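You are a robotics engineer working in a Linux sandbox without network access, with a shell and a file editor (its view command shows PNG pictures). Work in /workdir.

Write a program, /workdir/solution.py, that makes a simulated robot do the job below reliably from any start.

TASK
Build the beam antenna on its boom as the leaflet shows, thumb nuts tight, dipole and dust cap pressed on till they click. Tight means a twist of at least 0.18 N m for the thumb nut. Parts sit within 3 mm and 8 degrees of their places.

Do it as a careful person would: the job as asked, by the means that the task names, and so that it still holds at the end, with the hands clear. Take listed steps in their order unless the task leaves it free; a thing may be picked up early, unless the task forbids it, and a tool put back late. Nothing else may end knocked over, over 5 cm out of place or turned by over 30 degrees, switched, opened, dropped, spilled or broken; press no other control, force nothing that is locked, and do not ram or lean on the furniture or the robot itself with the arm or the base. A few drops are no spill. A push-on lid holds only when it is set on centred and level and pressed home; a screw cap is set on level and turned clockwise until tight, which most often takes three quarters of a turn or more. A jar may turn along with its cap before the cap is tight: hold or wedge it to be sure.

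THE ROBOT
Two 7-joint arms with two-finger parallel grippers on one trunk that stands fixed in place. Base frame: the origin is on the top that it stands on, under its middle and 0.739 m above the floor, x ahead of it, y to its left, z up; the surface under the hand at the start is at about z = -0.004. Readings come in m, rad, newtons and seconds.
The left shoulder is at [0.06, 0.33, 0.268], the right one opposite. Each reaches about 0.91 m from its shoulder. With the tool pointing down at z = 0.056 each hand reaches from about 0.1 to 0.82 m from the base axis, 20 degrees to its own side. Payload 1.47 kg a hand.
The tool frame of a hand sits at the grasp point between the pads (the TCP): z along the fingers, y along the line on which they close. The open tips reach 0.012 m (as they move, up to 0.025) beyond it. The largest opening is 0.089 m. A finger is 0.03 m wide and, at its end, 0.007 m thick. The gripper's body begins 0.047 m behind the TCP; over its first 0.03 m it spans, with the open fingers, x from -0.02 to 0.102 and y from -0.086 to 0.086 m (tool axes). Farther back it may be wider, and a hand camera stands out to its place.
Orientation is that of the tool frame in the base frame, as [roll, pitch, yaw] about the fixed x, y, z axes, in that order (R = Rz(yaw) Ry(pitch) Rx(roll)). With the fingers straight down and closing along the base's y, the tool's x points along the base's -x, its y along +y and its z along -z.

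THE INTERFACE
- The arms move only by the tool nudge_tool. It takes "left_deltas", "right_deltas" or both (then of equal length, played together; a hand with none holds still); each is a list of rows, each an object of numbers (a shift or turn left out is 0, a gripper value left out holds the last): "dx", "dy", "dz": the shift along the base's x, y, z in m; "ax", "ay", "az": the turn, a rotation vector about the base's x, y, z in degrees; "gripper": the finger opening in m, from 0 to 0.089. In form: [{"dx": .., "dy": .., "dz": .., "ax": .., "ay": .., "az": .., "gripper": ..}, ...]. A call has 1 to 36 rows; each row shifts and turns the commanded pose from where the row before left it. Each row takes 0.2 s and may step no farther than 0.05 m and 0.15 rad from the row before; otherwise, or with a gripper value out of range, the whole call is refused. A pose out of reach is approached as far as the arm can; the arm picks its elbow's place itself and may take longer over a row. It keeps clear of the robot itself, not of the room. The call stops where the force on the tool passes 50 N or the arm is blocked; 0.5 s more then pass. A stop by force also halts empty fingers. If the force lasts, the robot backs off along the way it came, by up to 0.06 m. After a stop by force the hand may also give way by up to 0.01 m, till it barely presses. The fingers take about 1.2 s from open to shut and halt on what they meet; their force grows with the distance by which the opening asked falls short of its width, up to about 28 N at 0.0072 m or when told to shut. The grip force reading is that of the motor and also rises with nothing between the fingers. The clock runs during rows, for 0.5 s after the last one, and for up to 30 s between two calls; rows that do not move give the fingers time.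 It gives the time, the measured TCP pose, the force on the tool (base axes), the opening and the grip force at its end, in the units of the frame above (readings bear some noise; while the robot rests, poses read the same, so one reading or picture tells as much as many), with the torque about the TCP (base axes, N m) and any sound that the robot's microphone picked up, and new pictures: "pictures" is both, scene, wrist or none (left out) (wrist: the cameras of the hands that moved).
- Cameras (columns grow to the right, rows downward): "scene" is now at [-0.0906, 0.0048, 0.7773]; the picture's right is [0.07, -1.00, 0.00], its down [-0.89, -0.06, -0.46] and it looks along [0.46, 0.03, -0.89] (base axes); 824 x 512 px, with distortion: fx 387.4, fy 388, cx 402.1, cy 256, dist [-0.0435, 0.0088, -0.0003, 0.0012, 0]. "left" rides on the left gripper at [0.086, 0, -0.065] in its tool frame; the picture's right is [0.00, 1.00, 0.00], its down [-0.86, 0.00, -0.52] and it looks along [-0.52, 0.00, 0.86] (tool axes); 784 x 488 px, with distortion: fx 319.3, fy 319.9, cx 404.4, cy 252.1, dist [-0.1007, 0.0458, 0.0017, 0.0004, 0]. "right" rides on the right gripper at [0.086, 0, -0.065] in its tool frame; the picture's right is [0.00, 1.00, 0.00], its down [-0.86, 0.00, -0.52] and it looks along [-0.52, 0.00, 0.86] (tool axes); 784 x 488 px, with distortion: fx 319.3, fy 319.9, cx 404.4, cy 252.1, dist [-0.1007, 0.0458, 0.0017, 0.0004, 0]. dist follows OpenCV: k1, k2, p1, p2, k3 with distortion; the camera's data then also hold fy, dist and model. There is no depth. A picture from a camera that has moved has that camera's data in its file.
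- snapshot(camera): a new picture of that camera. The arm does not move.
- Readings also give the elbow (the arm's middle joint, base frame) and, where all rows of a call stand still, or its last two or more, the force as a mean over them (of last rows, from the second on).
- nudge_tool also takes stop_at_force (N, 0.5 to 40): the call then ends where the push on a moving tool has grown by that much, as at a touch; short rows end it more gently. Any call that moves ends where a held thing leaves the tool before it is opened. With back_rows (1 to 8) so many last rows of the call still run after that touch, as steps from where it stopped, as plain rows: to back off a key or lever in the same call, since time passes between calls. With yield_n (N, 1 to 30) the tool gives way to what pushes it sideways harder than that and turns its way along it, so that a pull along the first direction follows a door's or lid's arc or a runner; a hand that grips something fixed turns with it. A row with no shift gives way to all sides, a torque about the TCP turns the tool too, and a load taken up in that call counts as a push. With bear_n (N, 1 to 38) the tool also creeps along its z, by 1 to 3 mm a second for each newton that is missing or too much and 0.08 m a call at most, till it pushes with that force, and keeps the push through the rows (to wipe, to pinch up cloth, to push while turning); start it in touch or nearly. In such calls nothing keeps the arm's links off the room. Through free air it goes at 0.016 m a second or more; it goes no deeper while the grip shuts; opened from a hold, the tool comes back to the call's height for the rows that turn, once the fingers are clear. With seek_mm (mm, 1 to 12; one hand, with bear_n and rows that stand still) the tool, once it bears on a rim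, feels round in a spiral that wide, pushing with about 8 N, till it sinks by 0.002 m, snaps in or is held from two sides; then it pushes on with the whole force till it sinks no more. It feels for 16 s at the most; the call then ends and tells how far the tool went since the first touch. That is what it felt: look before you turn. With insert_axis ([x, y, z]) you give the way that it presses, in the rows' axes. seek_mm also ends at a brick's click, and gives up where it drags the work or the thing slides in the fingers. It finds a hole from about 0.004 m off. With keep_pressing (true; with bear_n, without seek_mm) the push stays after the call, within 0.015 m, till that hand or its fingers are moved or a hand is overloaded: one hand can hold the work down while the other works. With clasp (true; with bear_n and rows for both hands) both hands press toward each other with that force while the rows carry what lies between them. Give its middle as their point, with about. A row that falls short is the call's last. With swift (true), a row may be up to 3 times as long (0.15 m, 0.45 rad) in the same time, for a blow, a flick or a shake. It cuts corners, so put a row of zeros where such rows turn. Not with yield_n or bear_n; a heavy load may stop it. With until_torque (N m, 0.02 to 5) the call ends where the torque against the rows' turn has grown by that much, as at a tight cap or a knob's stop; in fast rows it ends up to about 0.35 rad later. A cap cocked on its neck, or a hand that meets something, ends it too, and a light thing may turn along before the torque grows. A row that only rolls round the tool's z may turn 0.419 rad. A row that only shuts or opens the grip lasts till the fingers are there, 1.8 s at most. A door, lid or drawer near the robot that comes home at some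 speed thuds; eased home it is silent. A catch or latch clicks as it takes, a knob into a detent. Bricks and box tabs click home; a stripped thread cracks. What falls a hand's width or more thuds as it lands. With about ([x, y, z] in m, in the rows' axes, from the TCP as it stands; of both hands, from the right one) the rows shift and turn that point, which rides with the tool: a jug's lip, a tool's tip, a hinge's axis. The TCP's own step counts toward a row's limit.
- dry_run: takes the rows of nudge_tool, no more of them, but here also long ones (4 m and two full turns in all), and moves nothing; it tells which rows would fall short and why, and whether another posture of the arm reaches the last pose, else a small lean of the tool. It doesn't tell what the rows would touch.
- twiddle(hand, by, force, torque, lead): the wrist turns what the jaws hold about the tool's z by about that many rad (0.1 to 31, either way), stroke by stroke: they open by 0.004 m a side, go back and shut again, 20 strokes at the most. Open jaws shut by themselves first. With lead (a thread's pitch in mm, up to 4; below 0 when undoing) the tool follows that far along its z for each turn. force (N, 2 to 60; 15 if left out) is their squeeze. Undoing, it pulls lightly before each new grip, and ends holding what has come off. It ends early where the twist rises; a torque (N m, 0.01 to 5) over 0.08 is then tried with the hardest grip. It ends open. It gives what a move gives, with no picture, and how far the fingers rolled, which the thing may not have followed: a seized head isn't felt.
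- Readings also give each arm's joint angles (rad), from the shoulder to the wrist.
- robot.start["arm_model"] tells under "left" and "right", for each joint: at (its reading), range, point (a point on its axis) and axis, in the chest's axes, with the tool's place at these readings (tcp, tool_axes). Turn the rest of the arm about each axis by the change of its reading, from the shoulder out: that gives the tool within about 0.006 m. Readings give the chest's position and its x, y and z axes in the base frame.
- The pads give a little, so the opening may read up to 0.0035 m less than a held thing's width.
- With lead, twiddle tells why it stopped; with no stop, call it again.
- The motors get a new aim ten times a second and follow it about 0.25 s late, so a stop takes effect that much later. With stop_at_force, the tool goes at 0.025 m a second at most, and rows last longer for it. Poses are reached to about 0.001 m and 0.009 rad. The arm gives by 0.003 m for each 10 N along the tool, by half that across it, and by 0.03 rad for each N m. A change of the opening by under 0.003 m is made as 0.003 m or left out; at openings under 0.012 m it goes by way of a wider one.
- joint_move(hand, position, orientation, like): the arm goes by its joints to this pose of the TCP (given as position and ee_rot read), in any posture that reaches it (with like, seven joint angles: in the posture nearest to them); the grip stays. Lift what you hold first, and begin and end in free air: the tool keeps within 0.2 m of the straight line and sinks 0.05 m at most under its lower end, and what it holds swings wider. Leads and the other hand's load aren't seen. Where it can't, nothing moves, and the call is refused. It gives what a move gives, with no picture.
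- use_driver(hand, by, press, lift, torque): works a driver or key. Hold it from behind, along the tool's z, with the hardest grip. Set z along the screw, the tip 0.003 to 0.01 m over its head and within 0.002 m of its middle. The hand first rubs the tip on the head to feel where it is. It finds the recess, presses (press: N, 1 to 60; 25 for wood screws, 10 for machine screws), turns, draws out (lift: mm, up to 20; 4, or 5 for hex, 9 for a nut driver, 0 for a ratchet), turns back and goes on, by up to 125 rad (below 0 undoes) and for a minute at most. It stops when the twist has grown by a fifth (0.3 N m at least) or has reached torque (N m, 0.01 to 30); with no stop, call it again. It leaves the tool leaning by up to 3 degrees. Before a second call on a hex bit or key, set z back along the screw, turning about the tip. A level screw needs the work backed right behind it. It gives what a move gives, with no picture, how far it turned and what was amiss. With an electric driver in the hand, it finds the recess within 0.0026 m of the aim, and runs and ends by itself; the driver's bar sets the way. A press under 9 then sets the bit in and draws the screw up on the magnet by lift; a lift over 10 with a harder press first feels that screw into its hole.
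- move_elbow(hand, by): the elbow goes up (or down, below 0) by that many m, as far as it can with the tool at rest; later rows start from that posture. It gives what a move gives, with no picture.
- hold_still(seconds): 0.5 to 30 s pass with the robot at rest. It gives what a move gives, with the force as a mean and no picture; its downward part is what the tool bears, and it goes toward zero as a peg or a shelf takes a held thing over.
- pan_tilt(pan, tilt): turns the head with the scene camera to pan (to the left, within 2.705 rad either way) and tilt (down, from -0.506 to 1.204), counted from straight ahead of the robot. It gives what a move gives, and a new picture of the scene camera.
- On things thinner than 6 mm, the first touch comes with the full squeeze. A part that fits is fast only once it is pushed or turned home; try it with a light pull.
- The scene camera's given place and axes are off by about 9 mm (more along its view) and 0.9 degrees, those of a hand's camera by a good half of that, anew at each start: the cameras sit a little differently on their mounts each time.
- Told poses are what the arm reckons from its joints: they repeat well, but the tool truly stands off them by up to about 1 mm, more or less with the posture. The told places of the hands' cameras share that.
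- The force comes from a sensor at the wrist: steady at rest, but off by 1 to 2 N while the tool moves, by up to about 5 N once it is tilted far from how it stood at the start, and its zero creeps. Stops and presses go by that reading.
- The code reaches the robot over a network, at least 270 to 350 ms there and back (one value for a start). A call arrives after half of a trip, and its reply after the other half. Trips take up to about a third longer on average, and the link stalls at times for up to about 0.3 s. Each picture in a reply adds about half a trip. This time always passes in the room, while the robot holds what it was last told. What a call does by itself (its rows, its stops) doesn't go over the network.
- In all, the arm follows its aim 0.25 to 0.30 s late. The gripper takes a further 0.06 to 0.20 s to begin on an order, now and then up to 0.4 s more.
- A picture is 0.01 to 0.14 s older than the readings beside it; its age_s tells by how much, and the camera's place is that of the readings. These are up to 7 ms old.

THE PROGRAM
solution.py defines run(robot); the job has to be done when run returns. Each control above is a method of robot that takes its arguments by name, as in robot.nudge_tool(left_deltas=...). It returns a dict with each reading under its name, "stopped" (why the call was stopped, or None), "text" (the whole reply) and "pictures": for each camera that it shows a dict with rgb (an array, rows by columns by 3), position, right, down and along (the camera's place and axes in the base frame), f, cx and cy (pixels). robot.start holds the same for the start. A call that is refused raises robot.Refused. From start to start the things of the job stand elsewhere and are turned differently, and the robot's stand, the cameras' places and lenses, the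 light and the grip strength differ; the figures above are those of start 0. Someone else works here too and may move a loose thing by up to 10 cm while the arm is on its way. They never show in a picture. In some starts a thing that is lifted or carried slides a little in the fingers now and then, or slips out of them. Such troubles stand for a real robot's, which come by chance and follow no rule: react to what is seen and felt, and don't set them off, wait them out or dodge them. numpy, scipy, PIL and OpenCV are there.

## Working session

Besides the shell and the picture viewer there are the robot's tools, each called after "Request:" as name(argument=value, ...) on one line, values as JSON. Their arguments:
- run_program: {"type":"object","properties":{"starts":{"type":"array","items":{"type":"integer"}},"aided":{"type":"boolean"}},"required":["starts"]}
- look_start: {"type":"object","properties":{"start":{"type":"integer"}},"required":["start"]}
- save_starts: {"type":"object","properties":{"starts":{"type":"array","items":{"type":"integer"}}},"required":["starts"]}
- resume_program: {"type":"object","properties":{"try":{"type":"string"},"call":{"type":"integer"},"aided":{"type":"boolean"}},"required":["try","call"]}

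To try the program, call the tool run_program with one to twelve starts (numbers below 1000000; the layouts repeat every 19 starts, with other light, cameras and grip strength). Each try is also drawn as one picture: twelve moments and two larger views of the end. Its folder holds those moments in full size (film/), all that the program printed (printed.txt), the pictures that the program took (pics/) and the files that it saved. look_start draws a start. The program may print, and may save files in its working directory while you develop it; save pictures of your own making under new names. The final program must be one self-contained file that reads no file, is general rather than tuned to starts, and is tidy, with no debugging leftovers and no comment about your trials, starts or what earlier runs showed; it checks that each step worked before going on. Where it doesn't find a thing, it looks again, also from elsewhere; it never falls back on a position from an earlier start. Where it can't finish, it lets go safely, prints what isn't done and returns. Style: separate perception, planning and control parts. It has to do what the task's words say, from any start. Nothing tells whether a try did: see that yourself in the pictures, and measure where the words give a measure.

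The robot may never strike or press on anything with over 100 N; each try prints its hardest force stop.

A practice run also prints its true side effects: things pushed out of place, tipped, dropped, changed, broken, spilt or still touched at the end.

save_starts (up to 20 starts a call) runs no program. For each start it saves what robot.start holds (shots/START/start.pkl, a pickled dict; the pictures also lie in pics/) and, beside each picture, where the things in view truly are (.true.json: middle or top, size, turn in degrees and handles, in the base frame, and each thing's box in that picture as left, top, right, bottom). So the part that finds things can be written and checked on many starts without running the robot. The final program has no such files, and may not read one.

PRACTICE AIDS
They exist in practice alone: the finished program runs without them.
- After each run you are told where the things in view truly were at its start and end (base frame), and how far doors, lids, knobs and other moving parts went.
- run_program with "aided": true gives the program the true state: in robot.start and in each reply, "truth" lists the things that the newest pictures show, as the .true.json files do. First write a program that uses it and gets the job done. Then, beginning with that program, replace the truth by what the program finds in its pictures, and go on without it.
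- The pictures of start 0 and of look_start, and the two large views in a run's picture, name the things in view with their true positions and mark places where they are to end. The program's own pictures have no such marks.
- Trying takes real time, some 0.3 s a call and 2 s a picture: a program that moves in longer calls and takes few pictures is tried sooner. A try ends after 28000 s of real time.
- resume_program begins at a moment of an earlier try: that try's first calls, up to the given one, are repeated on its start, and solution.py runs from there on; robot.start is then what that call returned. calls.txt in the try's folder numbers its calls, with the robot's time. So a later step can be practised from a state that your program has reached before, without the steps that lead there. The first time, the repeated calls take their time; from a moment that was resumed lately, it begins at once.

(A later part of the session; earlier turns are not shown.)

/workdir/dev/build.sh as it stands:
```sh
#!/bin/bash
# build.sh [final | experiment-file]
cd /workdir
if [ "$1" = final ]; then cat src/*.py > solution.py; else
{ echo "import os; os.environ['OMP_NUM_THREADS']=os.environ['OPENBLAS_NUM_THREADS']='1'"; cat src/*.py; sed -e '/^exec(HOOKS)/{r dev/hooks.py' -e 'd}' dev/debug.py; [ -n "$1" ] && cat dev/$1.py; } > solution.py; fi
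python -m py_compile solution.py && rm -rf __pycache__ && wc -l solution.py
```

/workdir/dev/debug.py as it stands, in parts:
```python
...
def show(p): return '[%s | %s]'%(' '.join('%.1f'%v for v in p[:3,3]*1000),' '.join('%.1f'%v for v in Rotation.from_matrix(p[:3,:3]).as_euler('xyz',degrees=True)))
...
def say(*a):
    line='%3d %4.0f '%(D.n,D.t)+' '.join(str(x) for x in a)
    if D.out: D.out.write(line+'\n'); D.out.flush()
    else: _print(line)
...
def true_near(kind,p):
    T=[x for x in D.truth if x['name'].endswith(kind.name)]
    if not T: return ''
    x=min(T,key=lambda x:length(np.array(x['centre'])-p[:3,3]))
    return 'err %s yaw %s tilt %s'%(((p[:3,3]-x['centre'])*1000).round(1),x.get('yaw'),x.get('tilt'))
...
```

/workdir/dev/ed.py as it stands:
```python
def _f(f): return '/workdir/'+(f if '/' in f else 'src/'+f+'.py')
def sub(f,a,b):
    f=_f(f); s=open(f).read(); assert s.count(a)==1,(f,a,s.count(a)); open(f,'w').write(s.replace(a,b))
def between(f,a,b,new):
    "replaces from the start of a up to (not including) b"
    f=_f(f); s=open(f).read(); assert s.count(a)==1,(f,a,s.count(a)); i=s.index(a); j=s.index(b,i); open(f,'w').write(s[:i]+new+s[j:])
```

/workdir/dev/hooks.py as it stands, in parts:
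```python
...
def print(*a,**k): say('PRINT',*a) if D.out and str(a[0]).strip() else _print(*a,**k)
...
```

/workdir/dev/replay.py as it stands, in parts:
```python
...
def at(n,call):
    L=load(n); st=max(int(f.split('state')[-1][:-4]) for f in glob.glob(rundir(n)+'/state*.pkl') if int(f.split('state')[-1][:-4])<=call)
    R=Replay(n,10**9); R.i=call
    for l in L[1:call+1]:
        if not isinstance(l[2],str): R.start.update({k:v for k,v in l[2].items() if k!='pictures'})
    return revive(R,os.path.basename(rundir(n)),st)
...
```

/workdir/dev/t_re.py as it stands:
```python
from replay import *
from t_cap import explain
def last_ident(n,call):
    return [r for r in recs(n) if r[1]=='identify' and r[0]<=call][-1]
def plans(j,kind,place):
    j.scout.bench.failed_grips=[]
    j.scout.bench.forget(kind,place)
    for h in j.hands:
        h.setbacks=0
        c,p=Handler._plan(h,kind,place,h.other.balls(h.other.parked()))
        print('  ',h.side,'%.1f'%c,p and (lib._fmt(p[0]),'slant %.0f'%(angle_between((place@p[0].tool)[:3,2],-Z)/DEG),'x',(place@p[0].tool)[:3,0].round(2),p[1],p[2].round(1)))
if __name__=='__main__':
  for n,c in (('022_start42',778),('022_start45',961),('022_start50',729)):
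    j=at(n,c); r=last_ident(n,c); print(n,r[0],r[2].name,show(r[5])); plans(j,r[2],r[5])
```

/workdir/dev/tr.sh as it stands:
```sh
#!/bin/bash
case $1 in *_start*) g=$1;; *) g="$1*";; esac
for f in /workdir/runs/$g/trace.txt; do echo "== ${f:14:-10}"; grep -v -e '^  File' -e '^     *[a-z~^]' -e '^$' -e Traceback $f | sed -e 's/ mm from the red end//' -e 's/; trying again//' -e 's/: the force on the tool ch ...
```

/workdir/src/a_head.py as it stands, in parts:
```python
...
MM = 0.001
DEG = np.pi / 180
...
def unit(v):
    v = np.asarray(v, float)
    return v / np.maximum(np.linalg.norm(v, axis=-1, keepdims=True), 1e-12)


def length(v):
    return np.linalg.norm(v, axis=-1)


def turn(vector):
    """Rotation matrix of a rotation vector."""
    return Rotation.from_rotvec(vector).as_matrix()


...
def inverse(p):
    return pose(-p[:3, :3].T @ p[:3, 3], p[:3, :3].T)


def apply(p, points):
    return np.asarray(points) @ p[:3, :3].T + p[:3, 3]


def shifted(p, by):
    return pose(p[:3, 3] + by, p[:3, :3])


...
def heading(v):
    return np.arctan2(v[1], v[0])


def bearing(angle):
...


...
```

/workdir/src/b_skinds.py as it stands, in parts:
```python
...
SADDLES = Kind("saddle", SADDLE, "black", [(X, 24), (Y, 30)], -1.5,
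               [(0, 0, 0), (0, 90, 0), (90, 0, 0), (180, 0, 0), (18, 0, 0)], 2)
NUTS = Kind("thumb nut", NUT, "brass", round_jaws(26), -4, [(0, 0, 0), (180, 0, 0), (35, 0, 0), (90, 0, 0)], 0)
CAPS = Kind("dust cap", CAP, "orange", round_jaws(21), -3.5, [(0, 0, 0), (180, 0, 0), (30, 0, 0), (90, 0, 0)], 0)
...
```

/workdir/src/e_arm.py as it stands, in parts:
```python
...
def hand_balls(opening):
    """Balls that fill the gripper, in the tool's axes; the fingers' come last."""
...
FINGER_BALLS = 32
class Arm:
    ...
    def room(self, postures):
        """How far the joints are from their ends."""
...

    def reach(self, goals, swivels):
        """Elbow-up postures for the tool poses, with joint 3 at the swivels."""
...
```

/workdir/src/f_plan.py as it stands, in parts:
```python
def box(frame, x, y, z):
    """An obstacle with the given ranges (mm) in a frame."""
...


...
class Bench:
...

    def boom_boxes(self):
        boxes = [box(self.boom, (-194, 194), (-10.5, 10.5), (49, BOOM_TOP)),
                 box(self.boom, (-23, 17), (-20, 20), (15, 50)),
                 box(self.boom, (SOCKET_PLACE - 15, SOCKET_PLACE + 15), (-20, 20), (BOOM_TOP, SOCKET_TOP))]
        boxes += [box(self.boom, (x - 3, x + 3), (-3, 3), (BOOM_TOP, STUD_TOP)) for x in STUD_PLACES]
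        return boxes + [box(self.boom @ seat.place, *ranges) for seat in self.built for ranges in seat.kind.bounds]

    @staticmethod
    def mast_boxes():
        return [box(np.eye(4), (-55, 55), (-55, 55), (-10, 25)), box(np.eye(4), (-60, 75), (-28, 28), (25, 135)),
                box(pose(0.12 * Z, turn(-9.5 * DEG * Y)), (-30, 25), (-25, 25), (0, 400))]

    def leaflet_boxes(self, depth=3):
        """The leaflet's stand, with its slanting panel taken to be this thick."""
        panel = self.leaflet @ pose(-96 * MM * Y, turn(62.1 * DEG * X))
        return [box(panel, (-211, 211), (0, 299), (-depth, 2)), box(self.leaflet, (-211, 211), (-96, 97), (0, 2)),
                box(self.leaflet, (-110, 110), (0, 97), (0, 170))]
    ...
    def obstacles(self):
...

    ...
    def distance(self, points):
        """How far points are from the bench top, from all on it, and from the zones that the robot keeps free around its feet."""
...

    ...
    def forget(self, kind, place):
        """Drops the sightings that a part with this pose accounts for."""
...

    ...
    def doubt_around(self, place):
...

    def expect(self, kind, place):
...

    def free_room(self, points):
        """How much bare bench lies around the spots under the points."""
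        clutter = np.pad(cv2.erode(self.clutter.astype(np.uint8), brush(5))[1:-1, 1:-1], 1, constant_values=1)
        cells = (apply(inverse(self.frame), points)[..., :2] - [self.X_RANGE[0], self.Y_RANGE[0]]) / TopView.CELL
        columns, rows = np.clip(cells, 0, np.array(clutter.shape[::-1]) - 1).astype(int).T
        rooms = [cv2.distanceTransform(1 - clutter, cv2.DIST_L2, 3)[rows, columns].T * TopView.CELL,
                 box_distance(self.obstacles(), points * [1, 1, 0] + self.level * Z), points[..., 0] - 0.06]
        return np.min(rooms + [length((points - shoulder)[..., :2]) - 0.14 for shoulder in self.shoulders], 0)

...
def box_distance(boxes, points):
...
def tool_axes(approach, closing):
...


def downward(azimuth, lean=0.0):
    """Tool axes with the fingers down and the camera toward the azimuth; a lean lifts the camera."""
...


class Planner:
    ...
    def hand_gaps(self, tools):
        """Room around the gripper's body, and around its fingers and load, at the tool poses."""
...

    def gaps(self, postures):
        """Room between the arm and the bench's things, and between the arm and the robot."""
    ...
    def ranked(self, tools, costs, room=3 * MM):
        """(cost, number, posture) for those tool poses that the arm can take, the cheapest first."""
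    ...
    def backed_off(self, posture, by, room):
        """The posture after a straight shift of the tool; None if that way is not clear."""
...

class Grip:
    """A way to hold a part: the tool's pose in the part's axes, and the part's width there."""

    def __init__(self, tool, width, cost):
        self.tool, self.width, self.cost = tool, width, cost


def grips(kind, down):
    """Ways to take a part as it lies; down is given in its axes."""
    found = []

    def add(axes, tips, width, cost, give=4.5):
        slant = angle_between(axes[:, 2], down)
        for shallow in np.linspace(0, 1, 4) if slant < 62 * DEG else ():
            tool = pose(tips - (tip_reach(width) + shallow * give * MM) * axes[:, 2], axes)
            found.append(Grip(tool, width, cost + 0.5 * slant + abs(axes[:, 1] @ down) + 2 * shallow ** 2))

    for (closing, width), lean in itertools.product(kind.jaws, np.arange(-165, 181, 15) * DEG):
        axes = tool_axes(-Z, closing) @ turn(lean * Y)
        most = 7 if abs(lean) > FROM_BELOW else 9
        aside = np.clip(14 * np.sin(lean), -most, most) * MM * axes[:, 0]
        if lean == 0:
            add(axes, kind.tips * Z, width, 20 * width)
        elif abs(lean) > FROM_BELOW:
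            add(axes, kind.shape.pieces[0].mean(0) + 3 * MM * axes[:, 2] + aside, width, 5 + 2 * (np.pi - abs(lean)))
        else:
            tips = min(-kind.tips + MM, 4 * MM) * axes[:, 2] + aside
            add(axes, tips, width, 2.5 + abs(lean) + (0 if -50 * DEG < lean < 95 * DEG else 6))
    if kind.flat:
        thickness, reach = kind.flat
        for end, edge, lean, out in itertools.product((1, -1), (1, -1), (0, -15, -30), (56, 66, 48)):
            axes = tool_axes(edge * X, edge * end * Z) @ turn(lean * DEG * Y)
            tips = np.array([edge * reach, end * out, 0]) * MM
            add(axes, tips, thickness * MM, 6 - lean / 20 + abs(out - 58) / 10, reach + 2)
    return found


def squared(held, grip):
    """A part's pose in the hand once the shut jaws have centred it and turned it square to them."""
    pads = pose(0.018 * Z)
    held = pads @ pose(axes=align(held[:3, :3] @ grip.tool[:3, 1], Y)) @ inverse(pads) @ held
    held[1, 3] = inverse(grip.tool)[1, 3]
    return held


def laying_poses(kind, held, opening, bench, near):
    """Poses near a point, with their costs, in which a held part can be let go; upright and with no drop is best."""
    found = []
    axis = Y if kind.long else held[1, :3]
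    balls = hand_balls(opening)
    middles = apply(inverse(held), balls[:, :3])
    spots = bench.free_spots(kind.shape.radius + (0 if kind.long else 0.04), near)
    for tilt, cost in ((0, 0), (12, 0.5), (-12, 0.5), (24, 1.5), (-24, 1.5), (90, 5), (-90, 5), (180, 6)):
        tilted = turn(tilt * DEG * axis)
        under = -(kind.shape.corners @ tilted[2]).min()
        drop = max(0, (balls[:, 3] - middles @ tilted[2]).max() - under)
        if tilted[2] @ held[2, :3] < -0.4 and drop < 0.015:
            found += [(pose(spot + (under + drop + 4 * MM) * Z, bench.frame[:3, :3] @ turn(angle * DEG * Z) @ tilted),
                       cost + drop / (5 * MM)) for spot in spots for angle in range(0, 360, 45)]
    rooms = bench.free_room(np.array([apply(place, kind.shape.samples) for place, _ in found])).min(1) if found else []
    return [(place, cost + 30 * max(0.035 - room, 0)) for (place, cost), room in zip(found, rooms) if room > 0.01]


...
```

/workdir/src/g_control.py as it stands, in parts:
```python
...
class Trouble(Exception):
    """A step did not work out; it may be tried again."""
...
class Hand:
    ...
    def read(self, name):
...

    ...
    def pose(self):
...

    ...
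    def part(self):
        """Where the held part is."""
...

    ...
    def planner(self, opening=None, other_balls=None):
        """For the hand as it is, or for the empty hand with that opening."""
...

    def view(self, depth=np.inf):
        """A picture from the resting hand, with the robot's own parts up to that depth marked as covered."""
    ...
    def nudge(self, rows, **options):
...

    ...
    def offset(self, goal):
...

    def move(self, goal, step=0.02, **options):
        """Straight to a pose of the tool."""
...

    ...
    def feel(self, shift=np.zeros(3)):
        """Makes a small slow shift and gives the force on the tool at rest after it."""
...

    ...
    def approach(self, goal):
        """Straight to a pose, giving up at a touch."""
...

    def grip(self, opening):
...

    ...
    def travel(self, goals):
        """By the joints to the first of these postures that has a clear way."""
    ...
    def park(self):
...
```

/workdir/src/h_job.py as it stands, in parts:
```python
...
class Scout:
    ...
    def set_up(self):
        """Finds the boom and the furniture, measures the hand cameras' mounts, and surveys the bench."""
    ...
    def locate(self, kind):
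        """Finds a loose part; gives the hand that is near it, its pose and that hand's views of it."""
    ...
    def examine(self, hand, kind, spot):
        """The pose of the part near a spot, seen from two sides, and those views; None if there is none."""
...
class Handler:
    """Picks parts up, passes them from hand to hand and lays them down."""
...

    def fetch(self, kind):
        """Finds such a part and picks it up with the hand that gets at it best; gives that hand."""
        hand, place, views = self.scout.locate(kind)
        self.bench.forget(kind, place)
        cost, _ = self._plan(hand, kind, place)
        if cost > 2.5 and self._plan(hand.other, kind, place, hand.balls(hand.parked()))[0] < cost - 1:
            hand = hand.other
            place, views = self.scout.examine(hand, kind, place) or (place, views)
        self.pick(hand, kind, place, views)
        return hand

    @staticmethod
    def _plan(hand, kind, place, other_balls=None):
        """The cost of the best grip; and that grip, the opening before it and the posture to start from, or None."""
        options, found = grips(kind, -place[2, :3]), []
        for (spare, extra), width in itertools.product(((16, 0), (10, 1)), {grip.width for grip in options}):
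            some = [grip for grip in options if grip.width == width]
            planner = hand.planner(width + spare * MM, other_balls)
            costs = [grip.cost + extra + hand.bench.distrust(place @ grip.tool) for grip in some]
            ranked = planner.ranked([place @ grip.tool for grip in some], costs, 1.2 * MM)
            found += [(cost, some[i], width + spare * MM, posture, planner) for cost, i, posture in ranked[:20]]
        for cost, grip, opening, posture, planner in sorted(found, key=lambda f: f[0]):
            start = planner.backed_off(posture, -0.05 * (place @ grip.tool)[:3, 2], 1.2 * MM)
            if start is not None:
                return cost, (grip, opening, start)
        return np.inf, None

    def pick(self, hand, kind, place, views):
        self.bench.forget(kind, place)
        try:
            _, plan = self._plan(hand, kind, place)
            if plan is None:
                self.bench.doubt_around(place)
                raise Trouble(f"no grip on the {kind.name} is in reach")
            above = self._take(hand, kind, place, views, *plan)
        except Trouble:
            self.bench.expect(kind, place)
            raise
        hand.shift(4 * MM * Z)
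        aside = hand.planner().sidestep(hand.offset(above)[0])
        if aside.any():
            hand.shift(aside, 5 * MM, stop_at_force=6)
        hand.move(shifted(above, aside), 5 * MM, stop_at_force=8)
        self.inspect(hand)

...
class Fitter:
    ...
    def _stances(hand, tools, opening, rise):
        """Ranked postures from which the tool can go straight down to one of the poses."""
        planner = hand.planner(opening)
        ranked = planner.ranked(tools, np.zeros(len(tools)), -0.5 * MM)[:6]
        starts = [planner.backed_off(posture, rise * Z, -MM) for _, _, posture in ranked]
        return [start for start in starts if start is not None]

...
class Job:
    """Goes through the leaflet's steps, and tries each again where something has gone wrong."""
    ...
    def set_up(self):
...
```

```bash
cd /workdir/dev && cat > t_re3.py <<'EOF'
from t_re import *
n,c='022_start42',778
j=at(n,c); r=last_ident(n,c); hand=j.hands[0]; kind,place=r[2],r[5]; b=j.scout.bench; b.failed_grips=[]; b.forget(kind,place)
print(hand.arm.low,hand.arm.high)
rows=[]
for g in grips(kind,-place[2,:3]):
    B=hand_balls(g.width+.01); t=place@g.tool; m=apply(t,B[:,:3]); d=b.distance(m)-B[:,3]
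    rows.append((d.min(),g,t,B[d.argmin()]))
rows.sort(key=lambda r:-r[0])
P=hand.planner(.014)
for d,g,t,B in rows[:44:2]:
    q,good=hand.arm.reach(np.array([t]*5),np.array([0,.5,-.5,1,-1])); tb,tr=P.gaps(q)
    print('%.1f'%(d/MM),(B/MM).round(),(t[:3,3]/MM).round(),'z',t[:3,2].round(2),'x',t[:3,0].round(2),q[0].round(2),good*1,(tr/MM).round())
EOF
python t_re3.py
```

```text
[-3.05 -2.02 -3.05 -0.05 -3.05 -1.66 -3.05] [3.05 2.06 3.05 3.16 3.05 3.11 3.05]
15.0 [  0. -55. -46.   9.] [247. 236.  46.] z [ 0.26 -0.   -0.97] x [-0.97  0.01 -0.26] [ 0.51 -0.82  0.    3.35 -0.32  0.4  -2.37] [0 0 0 0 0] [-34. -26. -33. -32. -36.]
14.5 [ 14. -14.  24.   1.] [248. 236.  43.] z [ 0.5  -0.01 -0.87] x [-0.87  0.01 -0.5 ] [ 0.48 -1.07  0.    3.51 -0.81  0.32 -1.94] [0 0 0 0 0] [-70. -72. -71. -80. -77.]
13.2 [ 91.   0. -76.  20.] [238. 236.  43.] z [ 0.5  -0.01 -0.87] x [-0.87  0.01 -0.5 ] [ 0.09 -0.88  0.    3.46 -1.37  0.02 -1.7 ] [0 0 0 0 0] [-71. -68. -58. -84. -53.]
10.7 [ 14. -14.  24.   1.] [258. 235.  39.] z [ 0.5  -0.01 -0.87] x [-0.87  0.01 -0.5 ] [ 0.27 -0.53  0.    3.22 -1.95  0.14 -0.97] [0 0 0 0 0] [-20. -72. -41. -72. -52.]
10.7 [ 14. -14.  24.   1.] [240. 236.  39.] z [ 0.5  -0.01 -0.87] x [-0.87  0.01 -0.5 ] [ 0.26 -0.78  0.    3.4  -1.48  0.12 -1.45] [0 0 0 0 0] [-70. -72. -70. -85. -76.]
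7.0 [ 14. -14.  24.   1.] [252. 236.  35.] z [ 0.5  -0.01 -0.87] x [-0.87  0.01 -0.5 ] [ 0.29 -0.53  0.    3.23 -1.97  0.15 -0.92] [0 0 0 0 0] [-23. -73. -43. -80. -58.]
6.7 [ 14. -14.  24.   1.] [250. 236.  34.] z [ 0.26 -0.   -0.97] x [-0.97  0.01 -0.26] [ 0.42 -0.62  0.    3.33 -0.48  0.22 -2.28] [0 0 0 0 0] [-34. -23. -31. -29. -29.]
4.0 [  0. -55. -46.   9.] [258. 235.  42.] z [ 0.26 -0.   -0.97] x [-0.97  0.01 -0.26] [ 0.43 -0.66  0.    3.31 -0.4   0.28 -2.35] [0 0 0 0 0] [-26. -17. -24. -26. -23.]
3.2 [ 14. -14.  24.   1.] [254. 235.  31.] z [ 0.5  -0.01 -0.87] x [-0.87  0.01 -0.5 ] [ 0.32 -0.47  0.    3.19 -2.07  0.17 -0.8 ] [0 0 0 0 0] [ -9. -72. -30. -77. -49.]
3.0 [  0. -55. -46.   9.] [259. 235.  38.] z [ 0.26 -0.   -0.97] x [-0.97  0.01 -0.26] [ 0.4  -0.6   0.    3.3  -0.46  0.22 -2.31] [0 0 0 0 0] [-26. -16. -23. -25. -20.]
-0.6 [  0. -55. -46.   9.] [257. 235.  48.] z [ 0.  0. -1.] x [-1.    0.01 -0.  ] [ 0.45 -0.52  0.    3.12 -0.    0.54 -2.71] [1 1 1 1 1] [-40. -40. -40. -40. -40.]
-1.5 [  0. -55. -46.   9.] [267. 235.  48.] z [ 0.  0. -1.] x [-1.    0.01 -0.  ] [ 0.43 -0.47  0.    3.09 -0.    0.52 -2.73] [1 1 1 1 1] [-47. -47. -47. -47. -47.]
-2.8 [  0. -55. -46.   9.] [266. 235.  42.] z [ 0.26 -0.   -0.97] x [-0.97  0.01 -0.26] [ 0.4  -0.6   0.    3.28 -0.43  0.23 -2.34] [0 0 0 0 0] [-21. -21. -21. -22. -21.]
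-3.5 [  0. -55. -46.   9.] [257. 235.  43.] z [ 0.  0. -1.] x [-1.    0.01 -0.  ] [ 0.45 -0.49  0.    3.12 -0.    0.51 -2.71] [1 1 1 1 1] [-41. -41. -41. -41. -41.]
-4.1 [  0. -55. -46.   9.] [257. 235.  35.] z [ 0.  0. -1.] x [-1.    0.01 -0.  ] [ 0.45 -0.44  0.    3.13 -0.    0.45 -2.71] [1 1 1 1 1] [-43. -43. -43. -43. -43.]
-5.0 [  0.  30. -68.  22.] [389. 234.  35.] z [ 0.  0. -1.] x [ 1.   -0.01  0.  ] [ 0.29  0.    0.    2.71 -0.    0.43  0.27] [1 1 1 1 1] [-74. -74. -74. -75. -74.]
-5.4 [  0.  33. -37.  11.] [379. 234.  48.] z [ 0.  0. -1.] x [ 1.   -0.01  0.  ] [ 0.29 -0.07  0.    2.74 -0.    0.47  0.28] [1 1 1 1 1] [-59. -62. -59. -65. -58.]
-5.9 [  0.  33. -37.  11.] [389. 234.  39.] z [ 0.  0. -1.] x [ 1.   -0.01  0.  ] [ 0.29 -0.01  0.    2.71 -0.    0.44  0.27] [1 1 1 1 1] [-72. -72. -72. -72. -72.]
-5.9 [  0. -55. -46.   9.] [267. 235.  35.] z [ 0.  0. -1.] x [-1.    0.01 -0.  ] [ 0.43 -0.39  0.    3.1  -0.    0.44 -2.73] [1 1 1 1 1] [-50. -50. -50. -50. -50.]
-7.1 [  0.  33. -37.  11.] [389. 234.  48.] z [ 0.  0. -1.] x [ 1.   -0.01  0.  ] [ 0.29 -0.04  0.    2.71 -0.    0.48  0.27] [1 1 1 1 1] [-65. -65. -65. -63. -64.]
-7.2 [  0. -55. -46.   9.] [275. 235.  39.] z [ 0.  0. -1.] x [-1.    0.01 -0.  ] [ 0.42 -0.39  0.    3.07 -0.    0.46 -2.74] [1 1 1 1 1] [-56. -56. -56. -56. -56.]
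-7.4 [-14.  37. -59.  11.] [379. 234.  43.] z [ 0.  0. -1.] x [ 1.   -0.01  0.  ] [ 0.29 -0.05  0.    2.74 -0.    0.46  0.28] [1 1 1 1 1] [-62. -65. -62. -68. -61.]
```

```bash
cd /workdir/dev && cat > /tmp/e3.py <<'EOF'
import sys; sys.path.insert(0,'/workdir/dev')
from ed import *
between('f_plan','class Grip:','def grips(','''class Grip:
    """A way to hold a part: the tool's pose in the part's axes, and the part's width there.

    The tool may come rolled about the part's y; the jaws then turn the part square as they shut.
    """

    def __init__(self, square, width, cost, roll=0.0):
        self.square, self.width, self.cost = square, width, cost
        self.tool = pose(axes=turn(roll * Y)) @ square


''')
sub('f_plan','''    def add(axes, tips, width, cost, give=4.5):''','''    def add(axes, tips, width, cost, give=4.5, rolls=(0,)):''')
sub('f_plan','''            found.append(Grip(tool, width, cost + 0.5 * slant + abs(axes[:, 1] @ down) + 2 * shallow ** 2))
''','''            total = cost + 0.5 * slant + abs(axes[:, 1] @ down) + 2 * shallow ** 2
            found.extend(Grip(tool, width, total + abs(roll) / 6, roll * DEG) for roll in rolls)
''')
sub('f_plan','abs(out - 58) / 10, reach + 2)','abs(out - 58) / 10, reach + 2, (0, 10, -10))')
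sub('f_plan','held[:3, :3] @ grip.tool[:3, 1], Y))','held[:3, :3] @ grip.square[:3, 1], Y))')
sub('f_plan','inverse(grip.tool)[1, 3]\n','inverse(grip.square)[1, 3]\n')
sub('f_plan','def laying_poses(','''def free_slides(kind, place, bench):
    """Level shifts that a lying part can make without meeting anything, first those that give it most room."""
    points = apply(place, kind.shape.samples)
    points[:, 2] = np.maximum(points[:, 2], points[:, 2].min() + 4 * MM)
    shifts = np.array([reach * bearing(heading(place[:3, 1]) + angle * DEG)
                       for reach in (0.03, 0.055, 0.085) for angle in range(0, 360, 90 if kind.long else 30)])
    gaps = box_distance(bench.obstacles(), points + np.linspace(0, 1, 12)[:, None, None, None] * shifts[:, None]).min(2)
    merits = np.minimum(bench.free_room(points + shifts[:, None]), 0.03).mean(1) - 0.1 * length(shifts)
    return [shifts[i] for i in np.argsort(-merits) if gaps[:, i].min() >= min(gaps[0, i], MM)]


def pushing_poses(kind, place, way):
    """Tool poses, and their costs, with the flat side of the shut fingers just behind a lying part."""
    corners, balls = apply(place, kind.shape.corners), hand_balls(0)[-FINGER_BALLS:]
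    frame = np.array([way, np.cross(Z, way), Z])
    behind, _, floor = (corners @ frame.T).min(0)
    tools, costs = [], []
    for side, lean, roll in itertools.product((1, -1), range(-60, 61, 20), range(-45, 46, 15)):
        axes = turn(roll * DEG * frame[1]) @ tool_axes(-Z, side * way) @ turn(lean * DEG * Y)
        ahead, aside, height = frame @ axes @ balls[:, :3].T + np.outer([1, 0, -1], balls[:, 3])
        beside_part, lowest = height < height.min() + np.ptp(corners[:, 2]), height < height.min() + 8 * MM
        tools.append(pose(frame.T @ [behind - 3 * MM - ahead[beside_part].max(),
                                     frame[1] @ place[:3, 3] - aside[lowest].mean(), floor + 3 * MM - height.min()], axes))
        costs.append(abs(lean) / 15 + abs(roll) / 30)
    return tools, costs


def laying_poses(''')
sub('f_plan','''        """How much bare bench lies around the spots under the points."""''','''        """How much bare bench, with no part of the antenna to come over it, lies around the spots under the points."""
        boxes = self.obstacles() + [box(self.boom, (-200, 200), (-90, 90), (-100, 100))]''')
sub('f_plan','''box_distance(self.obstacles(), points * [1, 1, 0]''','''box_distance(boxes, points * [1, 1, 0]''')
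between('h_job','    def fetch(self, kind):','    @staticmethod\n    def _plan(','''    def fetch(self, kind):
        """Finds such a part and picks it up with the hand that gets at it best; gives that hand."""
        hand, place, views = self.scout.locate(kind)
        self.bench.forget(kind, place)
        cost, _ = self._plan(hand, kind, place)
        other_cost = self._plan(hand.other, kind, place, hand.balls(hand.parked()))[0] if cost > 2.5 else np.inf
        if min(cost, other_cost) == np.inf or len(self.bench.failed_grips) > 2:
            if self._push_aside(hand, kind, place) or self._push_aside(hand.other, kind, place):
                raise Trouble(f"the {kind.name} had to be pushed into the open")
            self.bench.doubt_around(place)
        elif other_cost < cost - 1:
            hand = hand.other
            place, views = self.scout.examine(hand, kind, place) or (place, views)
        self.pick(hand, kind, place, views)
        return hand

    def _plan_push(self, hand, kind, place):
        """A shift after which the hand can grip the part, the tool's pose before it and the posture to start from."""
        parked = hand.other.balls(hand.other.parked())
        planner = hand.planner(0, parked)
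        for shift in free_slides(kind, place, self.bench):
            tools, costs = pushing_poses(kind, place, unit(shift))
            for _, i, posture in planner.ranked(tools, costs, 1.5 * MM)[:10]:
                start = planner.backed_off(posture, -0.06 * tools[i][:3, 2], 1.5 * MM)
                if start is not None and planner.backed_off(posture, shift, 1.5 * MM) is not None:
                    if self._plan(hand, kind, shifted(place, shift), parked)[1]:
                        return shift, tools[i], start
                    break
        return None

    def _push_aside(self, hand, kind, place):
        """Pushes a hemmed-in part along with the shut fingers; gives whether there was a way to."""
        plan = self._plan_push(hand, kind, place)
        if plan is None:
            return False
        shift, tool, start = plan
        try:
            hand.other.park()
            hand.grip(0)
            hand.travel([start])
            above = hand.pose
            if not hand.move(tool, 5 * MM, stop_at_force=4)["stopped"]:
                hand.shift(shift, 4 * MM, stop_at_force=4)
                place = shifted(place, -hand.offset(tool)[0])
                hand.move(tool, 0.01)
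            hand.move(above, 0.01)
        finally:
            self.bench.expect(kind, place)
        self.bench.failed_grips = []
        return True

''')
sub('h_job','''                self.bench.doubt_around(place)
                raise Trouble(f"no grip''','''                raise Trouble(f"no grip''')
EOF
python /tmp/e3.py; cat > t_push.py <<'EOF'
from t_re import *
def push(j,kind,place):
    for h in j.hands:
        t=time.time(); p=j.handler._plan_push(h,kind,place); B=j.scout.bench.boom[:3,:3].T
        print('  push',h.side,p and ((B@p[0]/MM).round(),'z',(B@p[1][:3,2]).round(2),'x',(B@p[1][:3,0]).round(2)),'%.1fs'%(time.time()-t))
if __name__=='__main__':
  for n,c in (('022_start42',778),('022_start45',961),('022_start50',729)):
    j=at(n,c); r=last_ident(n,c); print(n,r[0],r[2].name,show(r[5])); t=time.time(); plans(j,r[2],r[5]); print(time.time()-t); push(j,r[2],r[5])
EOF
python t_push.py
```

```text
022_start42 778 dipole [322.9 234.5 20.7 | 105.2 90.0 14.4]
   left 9.7 ('grip(w4 lean100 c8.8)', 'slant 10', 'x', array([ 1.  , -0.01,  0.  ]), 0.02, array([ 0.2, -0.2,  0. ,  2.7,  0.3,  0.6, -0.1]))
   right 9.6 ('grip(w4 lean100 c7.9)', 'slant 10', 'x', array([-1.  ,  0.01, -0.  ]), 0.02, array([ 0.7,  1. ,  1. ,  1.3, -0.8,  1.4, -1.5]))
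0.37833523750305176
  push left (array([ -5., -30.,   0.]), 'z', array([ 0., -0., -1.]), 'x', array([ 0.99, -0.17,  0.  ])) 0.2s
  push right (array([ -5., -30.,   0.]), 'z', array([ 0., -0., -1.]), 'x', array([-0.99,  0.17, -0.  ])) 0.3s
022_start45 961 dust cap [109.9 -262.6 6.9 | 0.0 0.0 172.8]
   left 5.5 ('grip(w21 lean60 c4.3)', 'slant 60', 'x', array([-0.3 , -0.4 ,  0.87]), 0.037000000000000005, array([ 1.2,  0.5,  0. ,  2.2,  1.8,  0.9, -2.6]))
   right 5.9 ('grip(w21 lean60 c4.3)', 'slant 60', 'x', array([-0.3 , -0.4 ,  0.87]), 0.037000000000000005, array([ 2. ,  0.5, -1. ,  2.5,  0.3,  1.5,  2.8]))
0.43161606788635254
  push left None 2.8s
  push right None 3.0s
022_start50 729 dust cap [347.5 -95.3 6.0 | 180.0 0.0 -175.7]
   left inf None
   right inf None
0.40032458305358887
  push left None 0.6s
  push right None 0.6s
```

```bash
cd /workdir/dev && cat > t_push2.py <<'EOF'
from t_push import *
n,c='022_start50',729
j=at(n,c); r=last_ident(n,c); kind,place=r[2],r[5]; b=j.scout.bench; b.failed_grips=[]; b.forget(kind,place); B=b.boom[:3,:3].T
h=j.hands[1]
HB=hand_balls(0)
for s in free_slides(kind,place,b):
    tools,costs=pushing_poses(kind,place,unit(s)); T=np.array(tools)
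    m=HB[:,:3]@T[:,:3,:3].transpose(0,2,1)+T[:,None,:3,3]; d=b.distance(m)-HB[:,3]; i=d.min(1).argmax(); k=d[i].argmin()
    print((B@s/MM).round(),'best %.1f'%(d[i,k]/MM),(B@T[i,:3,2]).round(2),(HB[k]/MM).round(),(apply(inverse(b.boom),m[i,k])/MM).round(),'%.1f'%Handler._plan(h,kind,shifted(place,s))[0])
EOF
python t_push2.py
```

```text
[ -1. -85.   0.] best -3.9 [ 0.01  0.5  -0.87] [  0. -26. -37.  11.] [123. -16.  75.] 5.1
[ 41. -74.   0.] best -5.0 [ 0.58  0.73 -0.35] [-12.   4.  21.   4.] [106.  -7.  10.] 5.2
[ -1. -55.   0.] best -3.9 [ 0.01  0.5  -0.87] [  0. -26. -37.  11.] [123. -16.  75.] 5.6
[85. -1.  0.] best -8.7 [ 0.55  0.63 -0.54] [-12.  -4.  21.   4.] [ 99. -42.  10.] 5.8
[ 27. -48.   0.] best -5.0 [ 0.58  0.73 -0.35] [-12.   4.  21.   4.] [106.  -7.  10.] 6.2
[ 73. -44.   0.] best -8.7 [ 0.56  0.68 -0.48] [-12.  -4.  21.   4.] [102. -28.   9.] 5.8
[74. 41.  0.] best -5.3 [-0.73  0.58 -0.35] [-12.   4.  21.   4.] [ 89. -58.  10.] 6.2
[ -0. -30.   0.] best -3.9 [ 0.01  0.5  -0.87] [  0. -26. -37.  11.] [123. -16.  75.] inf
[ 47. -28.   0.] best -8.7 [ 0.56  0.68 -0.48] [-12.  -4.  21.   4.] [102. -28.   9.] 7.4
[ 15. -26.   0.] best -5.0 [ 0.58  0.73 -0.35] [-12.   4.  21.   4.] [106.  -7.  10.] 9.9
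[55. -1.  0.] best -8.7 [ 0.55  0.63 -0.54] [-12.  -4.  21.   4.] [ 99. -42.  10.] inf
[48. 27.  0.] best -5.3 [-0.73  0.58 -0.35] [-12.   4.  21.   4.] [ 89. -58.  10.] inf
[ 26. -15.   0.] best -8.7 [ 0.56  0.68 -0.48] [-12.  -4.  21.   4.] [102. -28.   9.] inf
[44. 73.  0.] best 0.0 [-0.81  0.33 -0.48] [ 15.   7. -59.  11.] [166. -76.  69.] inf
[30. -0.  0.] best -8.7 [ 0.55  0.63 -0.54] [-12.  -4.  21.   4.] [ 99. -42.  10.] inf
[26. 15.  0.] best -5.3 [-0.73  0.58 -0.35] [-12.   4.  21.   4.] [ 89. -58.  10.] inf
[28. 47.  0.] best 0.0 [-0.81  0.33 -0.48] [ 15.   7. -59.  11.] [166. -76.  69.] inf
[ 1. 85. -0.] best 4.0 [-0.33  0.67 -0.66] [12.  4. 21.  4.] [107. -65.  20.] inf
[15. 26.  0.] best 0.0 [-0.81  0.33 -0.48] [ 15.   7. -59.  11.] [166. -76.  69.] inf
[ 0. 30. -0.] best 4.0 [-0.33  0.67 -0.66] [12.  4. 21.  4.] [107. -65.  20.] inf
[ 1. 55. -0.] best 4.0 [-0.33  0.67 -0.66] [12.  4. 21.  4.] [107. -65.  20.] inf
```

```bash
cd /workdir/dev && cat > /tmp/e4.py <<'EOF'
import sys; sys.path.insert(0,'/workdir/dev')
from ed import *
between('f_plan','    for side, lean, roll in itertools.product((1, -1), range(-60','def laying_poses(','''    for side, lean, roll in itertools.product((1, -1), range(-60, 61, 10), range(-42, 43, 7)):
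        axes = turn(roll * DEG * frame[1]) @ tool_axes(-Z, side * way) @ turn(lean * DEG * Y)
        ahead, aside, height = frame @ axes @ balls[:, :3].T + np.outer([1, 0, -1], balls[:, 3])
        beside_part, lowest = height < height.min() + np.ptp(corners[:, 2]), height < height.min() + 8 * MM
        spot = [behind - 3 * MM - ahead[beside_part].max(), frame[1] @ place[:3, 3] - aside[lowest].mean(),
                floor + 4 * MM - height.min()]
        for offset in (0, 5, -5):
            tools.append(pose(frame.T @ (spot + offset * MM * Y), axes))
            costs.append(abs(lean) / 15 + abs(roll) / 30 + abs(offset) / 3)
    return tools, costs


''')
EOF
python /tmp/e4.py; python t_push2.py | head -5; python t_push.py | tail -3
```

```text
[ -1. -85.   0.] best 1.0 [ 0.18  0.56 -0.81] [  0.  26. -37.  11.] [121. -21.  76.] 5.1
[ 41. -74.   0.] best -3.8 [ 0.04  0.64 -0.77] [-12.  -4.  21.   4.] [105.  -8.  15.] 5.2
[ -1. -55.   0.] best 1.0 [ 0.18  0.56 -0.81] [  0.  26. -37.  11.] [121. -21.  76.] 5.6
[85. -1.  0.] best -7.7 [ 0.52  0.64 -0.57] [-12.  -4.  21.   4.] [ 99. -47.  11.] 5.8
[ 27. -48.   0.] best -3.8 [ 0.04  0.64 -0.77] [-12.  -4.  21.   4.] [105.  -8.  15.] 6.2
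0.3790249824523926
  push left None 3.1s
  push right None 2.9s
```

```bash
cd /workdir/dev && python - <<'EOF'
from ed import *
s=open('/workdir/src/h_job.py').read()
a=s.index('    def _plan_push'); b=s.index('    def _push_aside')
s=s[:a]+s[a:b].replace('1.5 * MM','0.5 * MM')+s[b:]
open('/workdir/src/h_job.py','w').write(s)
EOF
python t_push.py | tail -3; ls *.py | tr '\n' ' '; cat x_resume.py 2>/dev/null; for s in 42 45 48 50 52 43; do echo $s $(ls ../runs/022_start$s*/ | grep state | tr '\n' ' '); done; W=150 ./tr.sh 022_start50 640 760
```

```text
0.3862576484680176
  push left None 3.1s
  push right None 3.0s
ba.py base0.py calls.py debug.py dims.py e1.py ed.py hooks.py inhand.py k0.py kin0.py lib.py mont.py ortho.py replay.py seehand.py t.py t1.py t10.py t2.py t3.py t4.py t5.py t6.py t7.py t8.py t9.py t_all.py t_cap.py t_guard.py t_hand.py t_meet.py t_pl.py t_plug.py t_push.py t_push2.py t_put.py t_re.py t_re2.py t_re3.py t_ref.py t_side.py x1.py x2.py x3.py x_flip.py x_guard.py x_side.py x_tumble.py 42 state202.pkl state245.pkl state288.pkl state328.pkl state403.pkl state445.pkl state535.pkl state56.pkl state594.pkl state651.pkl state704.pkl state761.pkl state99.pkl
45 state290.pkl state332.pkl state373.pkl state413.pkl state476.pkl state518.pkl state557.pkl state57.pkl state707.pkl state768.pkl state831.pkl state885.pkl state944.pkl state99.pkl
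48 state144.pkl state188.pkl state230.pkl state280.pkl state356.pkl state406.pkl state56.pkl state97.pkl
50 state100.pkl state140.pkl state185.pkl state225.pkl state265.pkl state305.pkl state345.pkl state388.pkl state447.pkl state504.pkl state56.pkl state560.pkl state614.pkl state675.pkl
52 state138.pkl state181.pkl state227.pkl state276.pkl state56.pkl state95.pkl
43 state103.pkl state144.pkl state185.pkl state390.pkl state57.pkl
== 022_start50
648 1607 hole: part [-0.2 -0.1 2.4] seen [-0.2 0.1 -0. ] cam [ 0. 1. -0.] F [ 0.1 -0.1 0. ]
660 1624 > {} z111.4 F [-4.8, 3.6, 27.7] heard: snap
675 1644 on_seat 0.2 err [0.1 0.4 0.6] yaw -85.0 tilt 0
675 1644 ## build dust cap 106
684 1661 identify dust cap [475.6 -451.1 6.2 | -0.0 0.0 -133.6] 0.94 err [ 0.6 -0.1 1.2] yaw 16.0 tilt 0
684 1661 take right grip(w21 lean0 c0.4) slant 0 spare 16
696 1680 inspect [-0.1 -0.1 -0. ] sup 0.88 open 20.4 err [ 0.1 -0. 0.3] yaw 16.0 tilt 0
697 1683 > joint_move {} z163.0 F [-3.8, 3.5, 0.2] stopped (right hand): the held thing left the tool
699 1686 PRINT the right arm stopped: stopped (right hand): the held thing left the tool
701 1688 on_seat None err [ 22.3 214.3 104.8] yaw 176.0 tilt 180
701 1688 ## near_seat right dust cap 106 mm fr
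717 1716 EMPTY dust cap [405.1 81.4 7.8 | 0.0 0.0 0.0]
729 1738 identify dust cap [347.5 -95.3 6.0 | 180.0 0.0 -175.7] 0.90 err [0.5 0.7 1. ] yaw 176.0 tilt 180
731 1744 PRINT no grip on the dust cap is in reach
733 1746 on_seat None err [ 22.3 214.3 104.8] yaw 176.0 tilt 180
733 1746 ## near_seat right dust cap 106 mm fr
746 1768 identify dust cap [347.1 -95.1 6.5 | 180.0 -0.0 -177.5] 0.87 err [0.1 0.9 1.5] yaw 176.0 tilt 180
748 1774 PRINT no grip on the dust cap is in reach
750 1775 on_seat None err [ 22.3 214.3 104.8] yaw 176.0 tilt 180
750 1775 ## near_seat right dust cap 106 mm fr
```

```bash
cd /workdir/dev && cat >> t_push2.py <<'EOF'
print('---')
s=free_slides(kind,place,b)[0]; tools,costs=pushing_poses(kind,place,unit(s)); P=h.planner(0,h.other.balls(h.other.parked()))
body,f=P.hand_gaps(np.array(tools)); o=np.argsort(-np.minimum(body,f))[:14]
for i in o:
    m=apply(tools[i],HB[:,:3]); d=b.distance(m)-HB[:,3]; k=d.argmin()
    print('%.1f %.1f'%(body[i]/MM,f[i]/MM),(B@tools[i][:3,2]).round(2),(B@tools[i][:3,0]).round(2),(HB[k]/MM).round(),(apply(inverse(b.boom),m[k])/MM).round())
EOF
python t_push2.py | sed -n '/---/,$p'
```

```text
---
1.0 5.0 [ 0.18  0.56 -0.81] [-0.98  0.11 -0.14] [  0.  26. -37.  11.] [121. -21.  76.]
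-1.0 3.7 [ 0.18  0.56 -0.81] [-0.98  0.11 -0.14] [  0. -24. -95.  30.] [105. -94.  94.]
-2.2 2.3 [ 0.18  0.66 -0.73] [-0.98  0.13 -0.13] [-48.   0. -92.  20.] [157. -82. 103.]
-3.5 3.7 [ 0.18  0.56 -0.81] [ 0.98 -0.11  0.14] [-48.   0. -92.  20.] [ 59. -67.  99.]
-3.7 -2.4 [-0.17  0.57 -0.81] [ 0.99  0.09 -0.14] [  0.   0. -95.  30.] [139. -75. 108.]
-3.7 -2.4 [-0.17  0.57 -0.81] [-0.99 -0.09  0.14] [  0.   0. -95.  30.] [139. -75. 108.]
-3.8 1.7 [ 0.18  0.46 -0.87] [-0.98  0.1  -0.15] [  0.  11. -28.  16.] [121. -23.  62.]
-3.8 1.7 [ 0.18  0.46 -0.87] [ 0.98 -0.1   0.15] [  0. -11. -28.  16.] [121. -23.  62.]
-3.8 1.7 [ 0.18  0.46 -0.87] [ 0.98 -0.1   0.15] [  0. -11. -28.  16.] [116. -23.  62.]
-4.2 1.7 [ 0.18  0.46 -0.87] [-0.98  0.1  -0.15] [ 15.  37. -59.  11.] [ 96. -12.  98.]
-4.4 2.7 [ 0.01  0.47 -0.88] [ 1.   -0.01  0.  ] [  0. -26. -37.  11.] [128. -14.  76.]
-4.4 2.7 [ 0.01  0.47 -0.88] [-1.    0.01 -0.  ] [  0.  26. -37.  11.] [128. -14.  76.]
-4.4 0.6 [ 0.01  0.47 -0.88] [-1.    0.01 -0.  ] [  0.  26. -37.  11.] [123. -14.  76.]
-4.4 0.6 [ 0.01  0.47 -0.88] [ 1.   -0.01  0.  ] [  0. -26. -37.  11.] [123. -14.  76.]
```

```bash
cd /workdir/dev && cp ../src/f_plan.py /tmp/f_plan_push.py && cp ../src/h_job.py /tmp/h_job_push.py && cat x_flip.py | head -30; cat > x_drag.py <<'EOF'
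def experiment(robot):
    job=Job(robot); job.set_up(); b=job.scout.bench
    rng=np.random.default_rng(int(abs(b.boom[0,3])*1e5))
    for kind in (CAPS,NUTS,SADDLES,CAPS,NUTS,SADDLES,CAPS,NUTS):
      try:
        hand,place,views=job.scout.locate(kind); b.forget(kind,place)
        shift=[s for s in free_slides(kind,place,b) if abs(length(s)-.055)<1e-3][0]
        balls=hand_balls(0)[-FINGER_BALLS:]; top=apply(place,kind.shape.corners)[:,2].max()
        lean,roll=rng.choice([0,0,20,40]),rng.choice([0,20,-20])
        tools=[]
        for az in range(0,360,30):
            axes=downward(az*DEG,lean*DEG)@turn(roll*DEG*X); m=balls[:,:3]@axes.T; hgt=m[:,2]-balls[:,3]
            low=m[hgt<hgt.min()+3*MM].mean(0); low[2]=hgt.min()
            tools.append(pose(np.r_[place[:2,3],top+4*MM]-low,axes))
        P=hand.planner(0)
        for _,i,q in P.ranked(tools,rng.random(12),2*MM):
            st=P.backed_off(q,.05*Z,2*MM)
            if st is not None and P.backed_off(q,shift,2*MM) is not None: break
        else: say('no plan'); b.expect(kind,place); continue
        hand.grip(0); hand.travel([st]); hand.approach(tools[i]); free=hand.feel(); push=np.zeros(3); sunk=0
        while push[2]<3 and sunk<12: push=hand.feel(-MM*Z)-free; sunk+=1
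        F=[]
        for k in range(3):
            hand.nudge(hand.rows(shift/3,step=4*MM)+[{}]*2); F.append((hand.read('mean force')-free).round(1))
        hand.shift(.05*Z,.01); hand.grip(.089); hand.view()
        say('DRAG',kind.name,'lean',lean,'roll',roll,'dir in tool',(tools[i][:3,:3].T@unit(shift)).round(1),'sunk',sunk,push.round(1),*F,true_near(kind,shifted(place,shift)))
        b.expect(kind,shifted(place,shift))
      except Trouble as e: say('TROUBLE',e)
EOF
./build.sh x_drag
```

```text
def invert(job,kind):
    H=job.handler; hand=H.fetch(kind)
    if hand.holds_by_end(): hand=H.pass_on(hand)
    c=kind.shape.pieces[0].mean(0)
    hand.held=hand.held@pose(2*c,turn(np.pi*hand.held[1,:3]))
    H.inspect=lambda h:None; job.scout.look_again=lambda h,k,p,v:p
    try:
        while hand.holds_by_end() or hand.holds_from_below(): hand=H.pass_on(hand)
        H.put_down(hand)
    finally: del H.inspect, job.scout.look_again
    say('TUMBLED',kind.name)
def experiment(robot):
    job=Job(robot); job.set_up()
    job.fitter.screw_down=lambda h,s:None; job._sits=lambda h,s,k:Job._sits(job,h,s,0.01 if s.kind is NUTS else k)
    for i in (0,4,8,12,13):
        if D.t>1200: break
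        seat=SEATS[i]
        try:
            if i!=4:
                try: invert(job,seat.kind)
                except (Trouble,IndexError) as e: say('tumble failed',e); job._recover(); job.finish()
            job.build(seat)
        except Trouble as e:
            say('FAILED',e); job.finish()
    job.finish()
_c=Link.call
def _lim(self,*a,**k):
    if D.t>1500: raise RuntimeError('time')
    return _c(self,*a,**k)
2472 solution.py
```

Request:
run_program(starts=[0,8], aided=true)

```text
start 0: the program ran to its end; ended at 493 s after 271 calls; force stops 1, the hardest at 80 N; side effects: none; picture: runs/025_start0/film.png
truly, at the start (base frame, m): element saddle middle [0.216, 0.057, 0.007], turned 132.0 degrees; red element middle [0.308, 0.356, 0.018], turned -75.0 degrees; element saddle middle [0.383, -0.179, 0.008], turned 66.0 degrees; gold element middle [0.289, 0.429, 0.018], turned -75.0 degrees; element saddle middle [0.246, -0.425, 0.007], turned -128.0 degrees; green element middle [0.318, 0.319, 0.018], turned -75.0 degrees; element saddle middle [0.226, -0.348, 0.007], turned -26.0 degrees; blue element middle [0.298, 0.393, 0.018], turned -75.0 degrees; thumb nut middle [0.133, -0.145, 0.003], turned 118.0 degrees; thumb nut middle [0.17, -0.26, 0.003], turned 101.0 degrees; thumb nut middle [0.576, -0.236, 0.003], turned 118.0 degrees; thumb nut middle [0.511, -0.2, 0.003], turned 178.0 degrees; loop dipole middle [0.329, 0.274, 0.026], turned -75.0 degrees; dust cap middle [0.334, -0.464, 0.003], turned -11.0 degrees; antenna leaflet middle [0.563, 0.069, 0.129], turned -83.0 degrees; antenna boom middle [0.313, 0.019, 0.044], turned -82.0 degrees
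truly, at the end (base frame, m): element saddle middle [0.18, 0.048, 0.007], turned 140.0 degrees; red element middle [0.308, 0.356, 0.018], turned -75.0 degrees; element saddle middle [0.383, -0.179, 0.008], turned 66.0 degrees; gold element middle [0.289, 0.429, 0.018], turned -75.0 degrees; element saddle middle [0.246, -0.425, 0.007], turned -128.0 degrees; green element middle [0.318, 0.319, 0.018], turned -75.0 degrees; element saddle middle [0.226, -0.348, 0.007], turned -26.0 degrees; blue element middle [0.298, 0.393, 0.018], turned -75.0 degrees; thumb nut middle [0.141, -0.114, 0.003], turned 119.0 degrees; thumb nut middle [0.17, -0.264, 0.003], turned 101.0 degrees; thumb nut middle [0.576, -0.236, 0.003], turned 118.0 degrees; loop dipole middle [0.329, 0.274, 0.026], turned -75.0 degrees; dust cap middle [0.402, -0.558, 0.003], turned -11.0 degrees; parts board middle [0.38, -0.307, 0.0], turned -82.0 degrees; antenna boom middle [0.313, 0.019, 0.044], turned -82.0 degrees; pink channel crystal middle [0.221, 0.544, 0.022], turned -82.0 degrees

start 8: the program ran to its end; ended at 501 s after 272 calls; force stops 0; side effects: none; picture: runs/025_start8/film.png
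truly, at the start (base frame, m): element saddle middle [0.358, -0.4, 0.008], turned -46.0 degrees; red element middle [0.37, 0.471, 0.019], turned -91.0 degrees; element saddle middle [0.457, -0.24, 0.016], turned -61.0 degrees; gold element middle [0.37, 0.547, 0.019], turned -91.0 degrees; element saddle middle [0.227, 0.008, 0.008], turned 159.0 degrees; green element middle [0.369, 0.433, 0.019], turned -91.0 degrees; element saddle middle [0.449, -0.124, 0.011], turned 163.0 degrees; blue element middle [0.37, 0.509, 0.019], turned -91.0 degrees; thumb nut middle [0.304, -0.268, 0.012], turned -102.0 degrees; thumb nut middle [0.541, -0.288, 0.004], turned 56.0 degrees; thumb nut middle [0.45, -0.452, 0.004], turned -103.0 degrees; thumb nut middle [0.376, -0.192, 0.012], turned -136.0 degrees; loop dipole middle [0.296, 0.371, 0.017], turned 180.0 degrees; dust cap middle [0.139, -0.128, 0.004], turned -127.0 degrees; antenna boom middle [0.34, 0.079, 0.045], turned -87.0 degrees; antenna leaflet middle [0.586, 0.082, 0.129], turned -86.0 degrees
truly, at the end (base frame, m): element saddle middle [0.358, -0.4, 0.008], turned -46.0 degrees; red element middle [0.37, 0.471, 0.019], turned -91.0 degrees; element saddle middle [0.457, -0.24, 0.016], turned -61.0 degrees; gold element middle [0.37, 0.547, 0.019], turned -91.0 degrees; element saddle middle [0.199, 0.011, 0.008], turned 159.0 degrees; green element middle [0.369, 0.433, 0.019], turned -91.0 degrees; element saddle middle [0.449, -0.124, 0.011], turned 163.0 degrees; blue element middle [0.37, 0.509, 0.019], turned -91.0 degrees; thumb nut middle [0.276, -0.276, 0.008], turned -94.0 degrees; thumb nut middle [0.541, -0.343, 0.004], turned 56.0 degrees; thumb nut middle [0.45, -0.452, 0.004], turned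 -103.0 degrees; thumb nut middle [0.366, -0.188, 0.012], turned -136.0 degrees; loop dipole middle [0.296, 0.371, 0.017], turned 180.0 degrees; dust cap middle [0.135, -0.121, 0.004], turned -126.0 degrees; parts board middle [0.379, -0.238, 0.001], turned -85.0 degrees; plan key middle [0.246, 0.608, 0.028], turned -87.0 degrees
```

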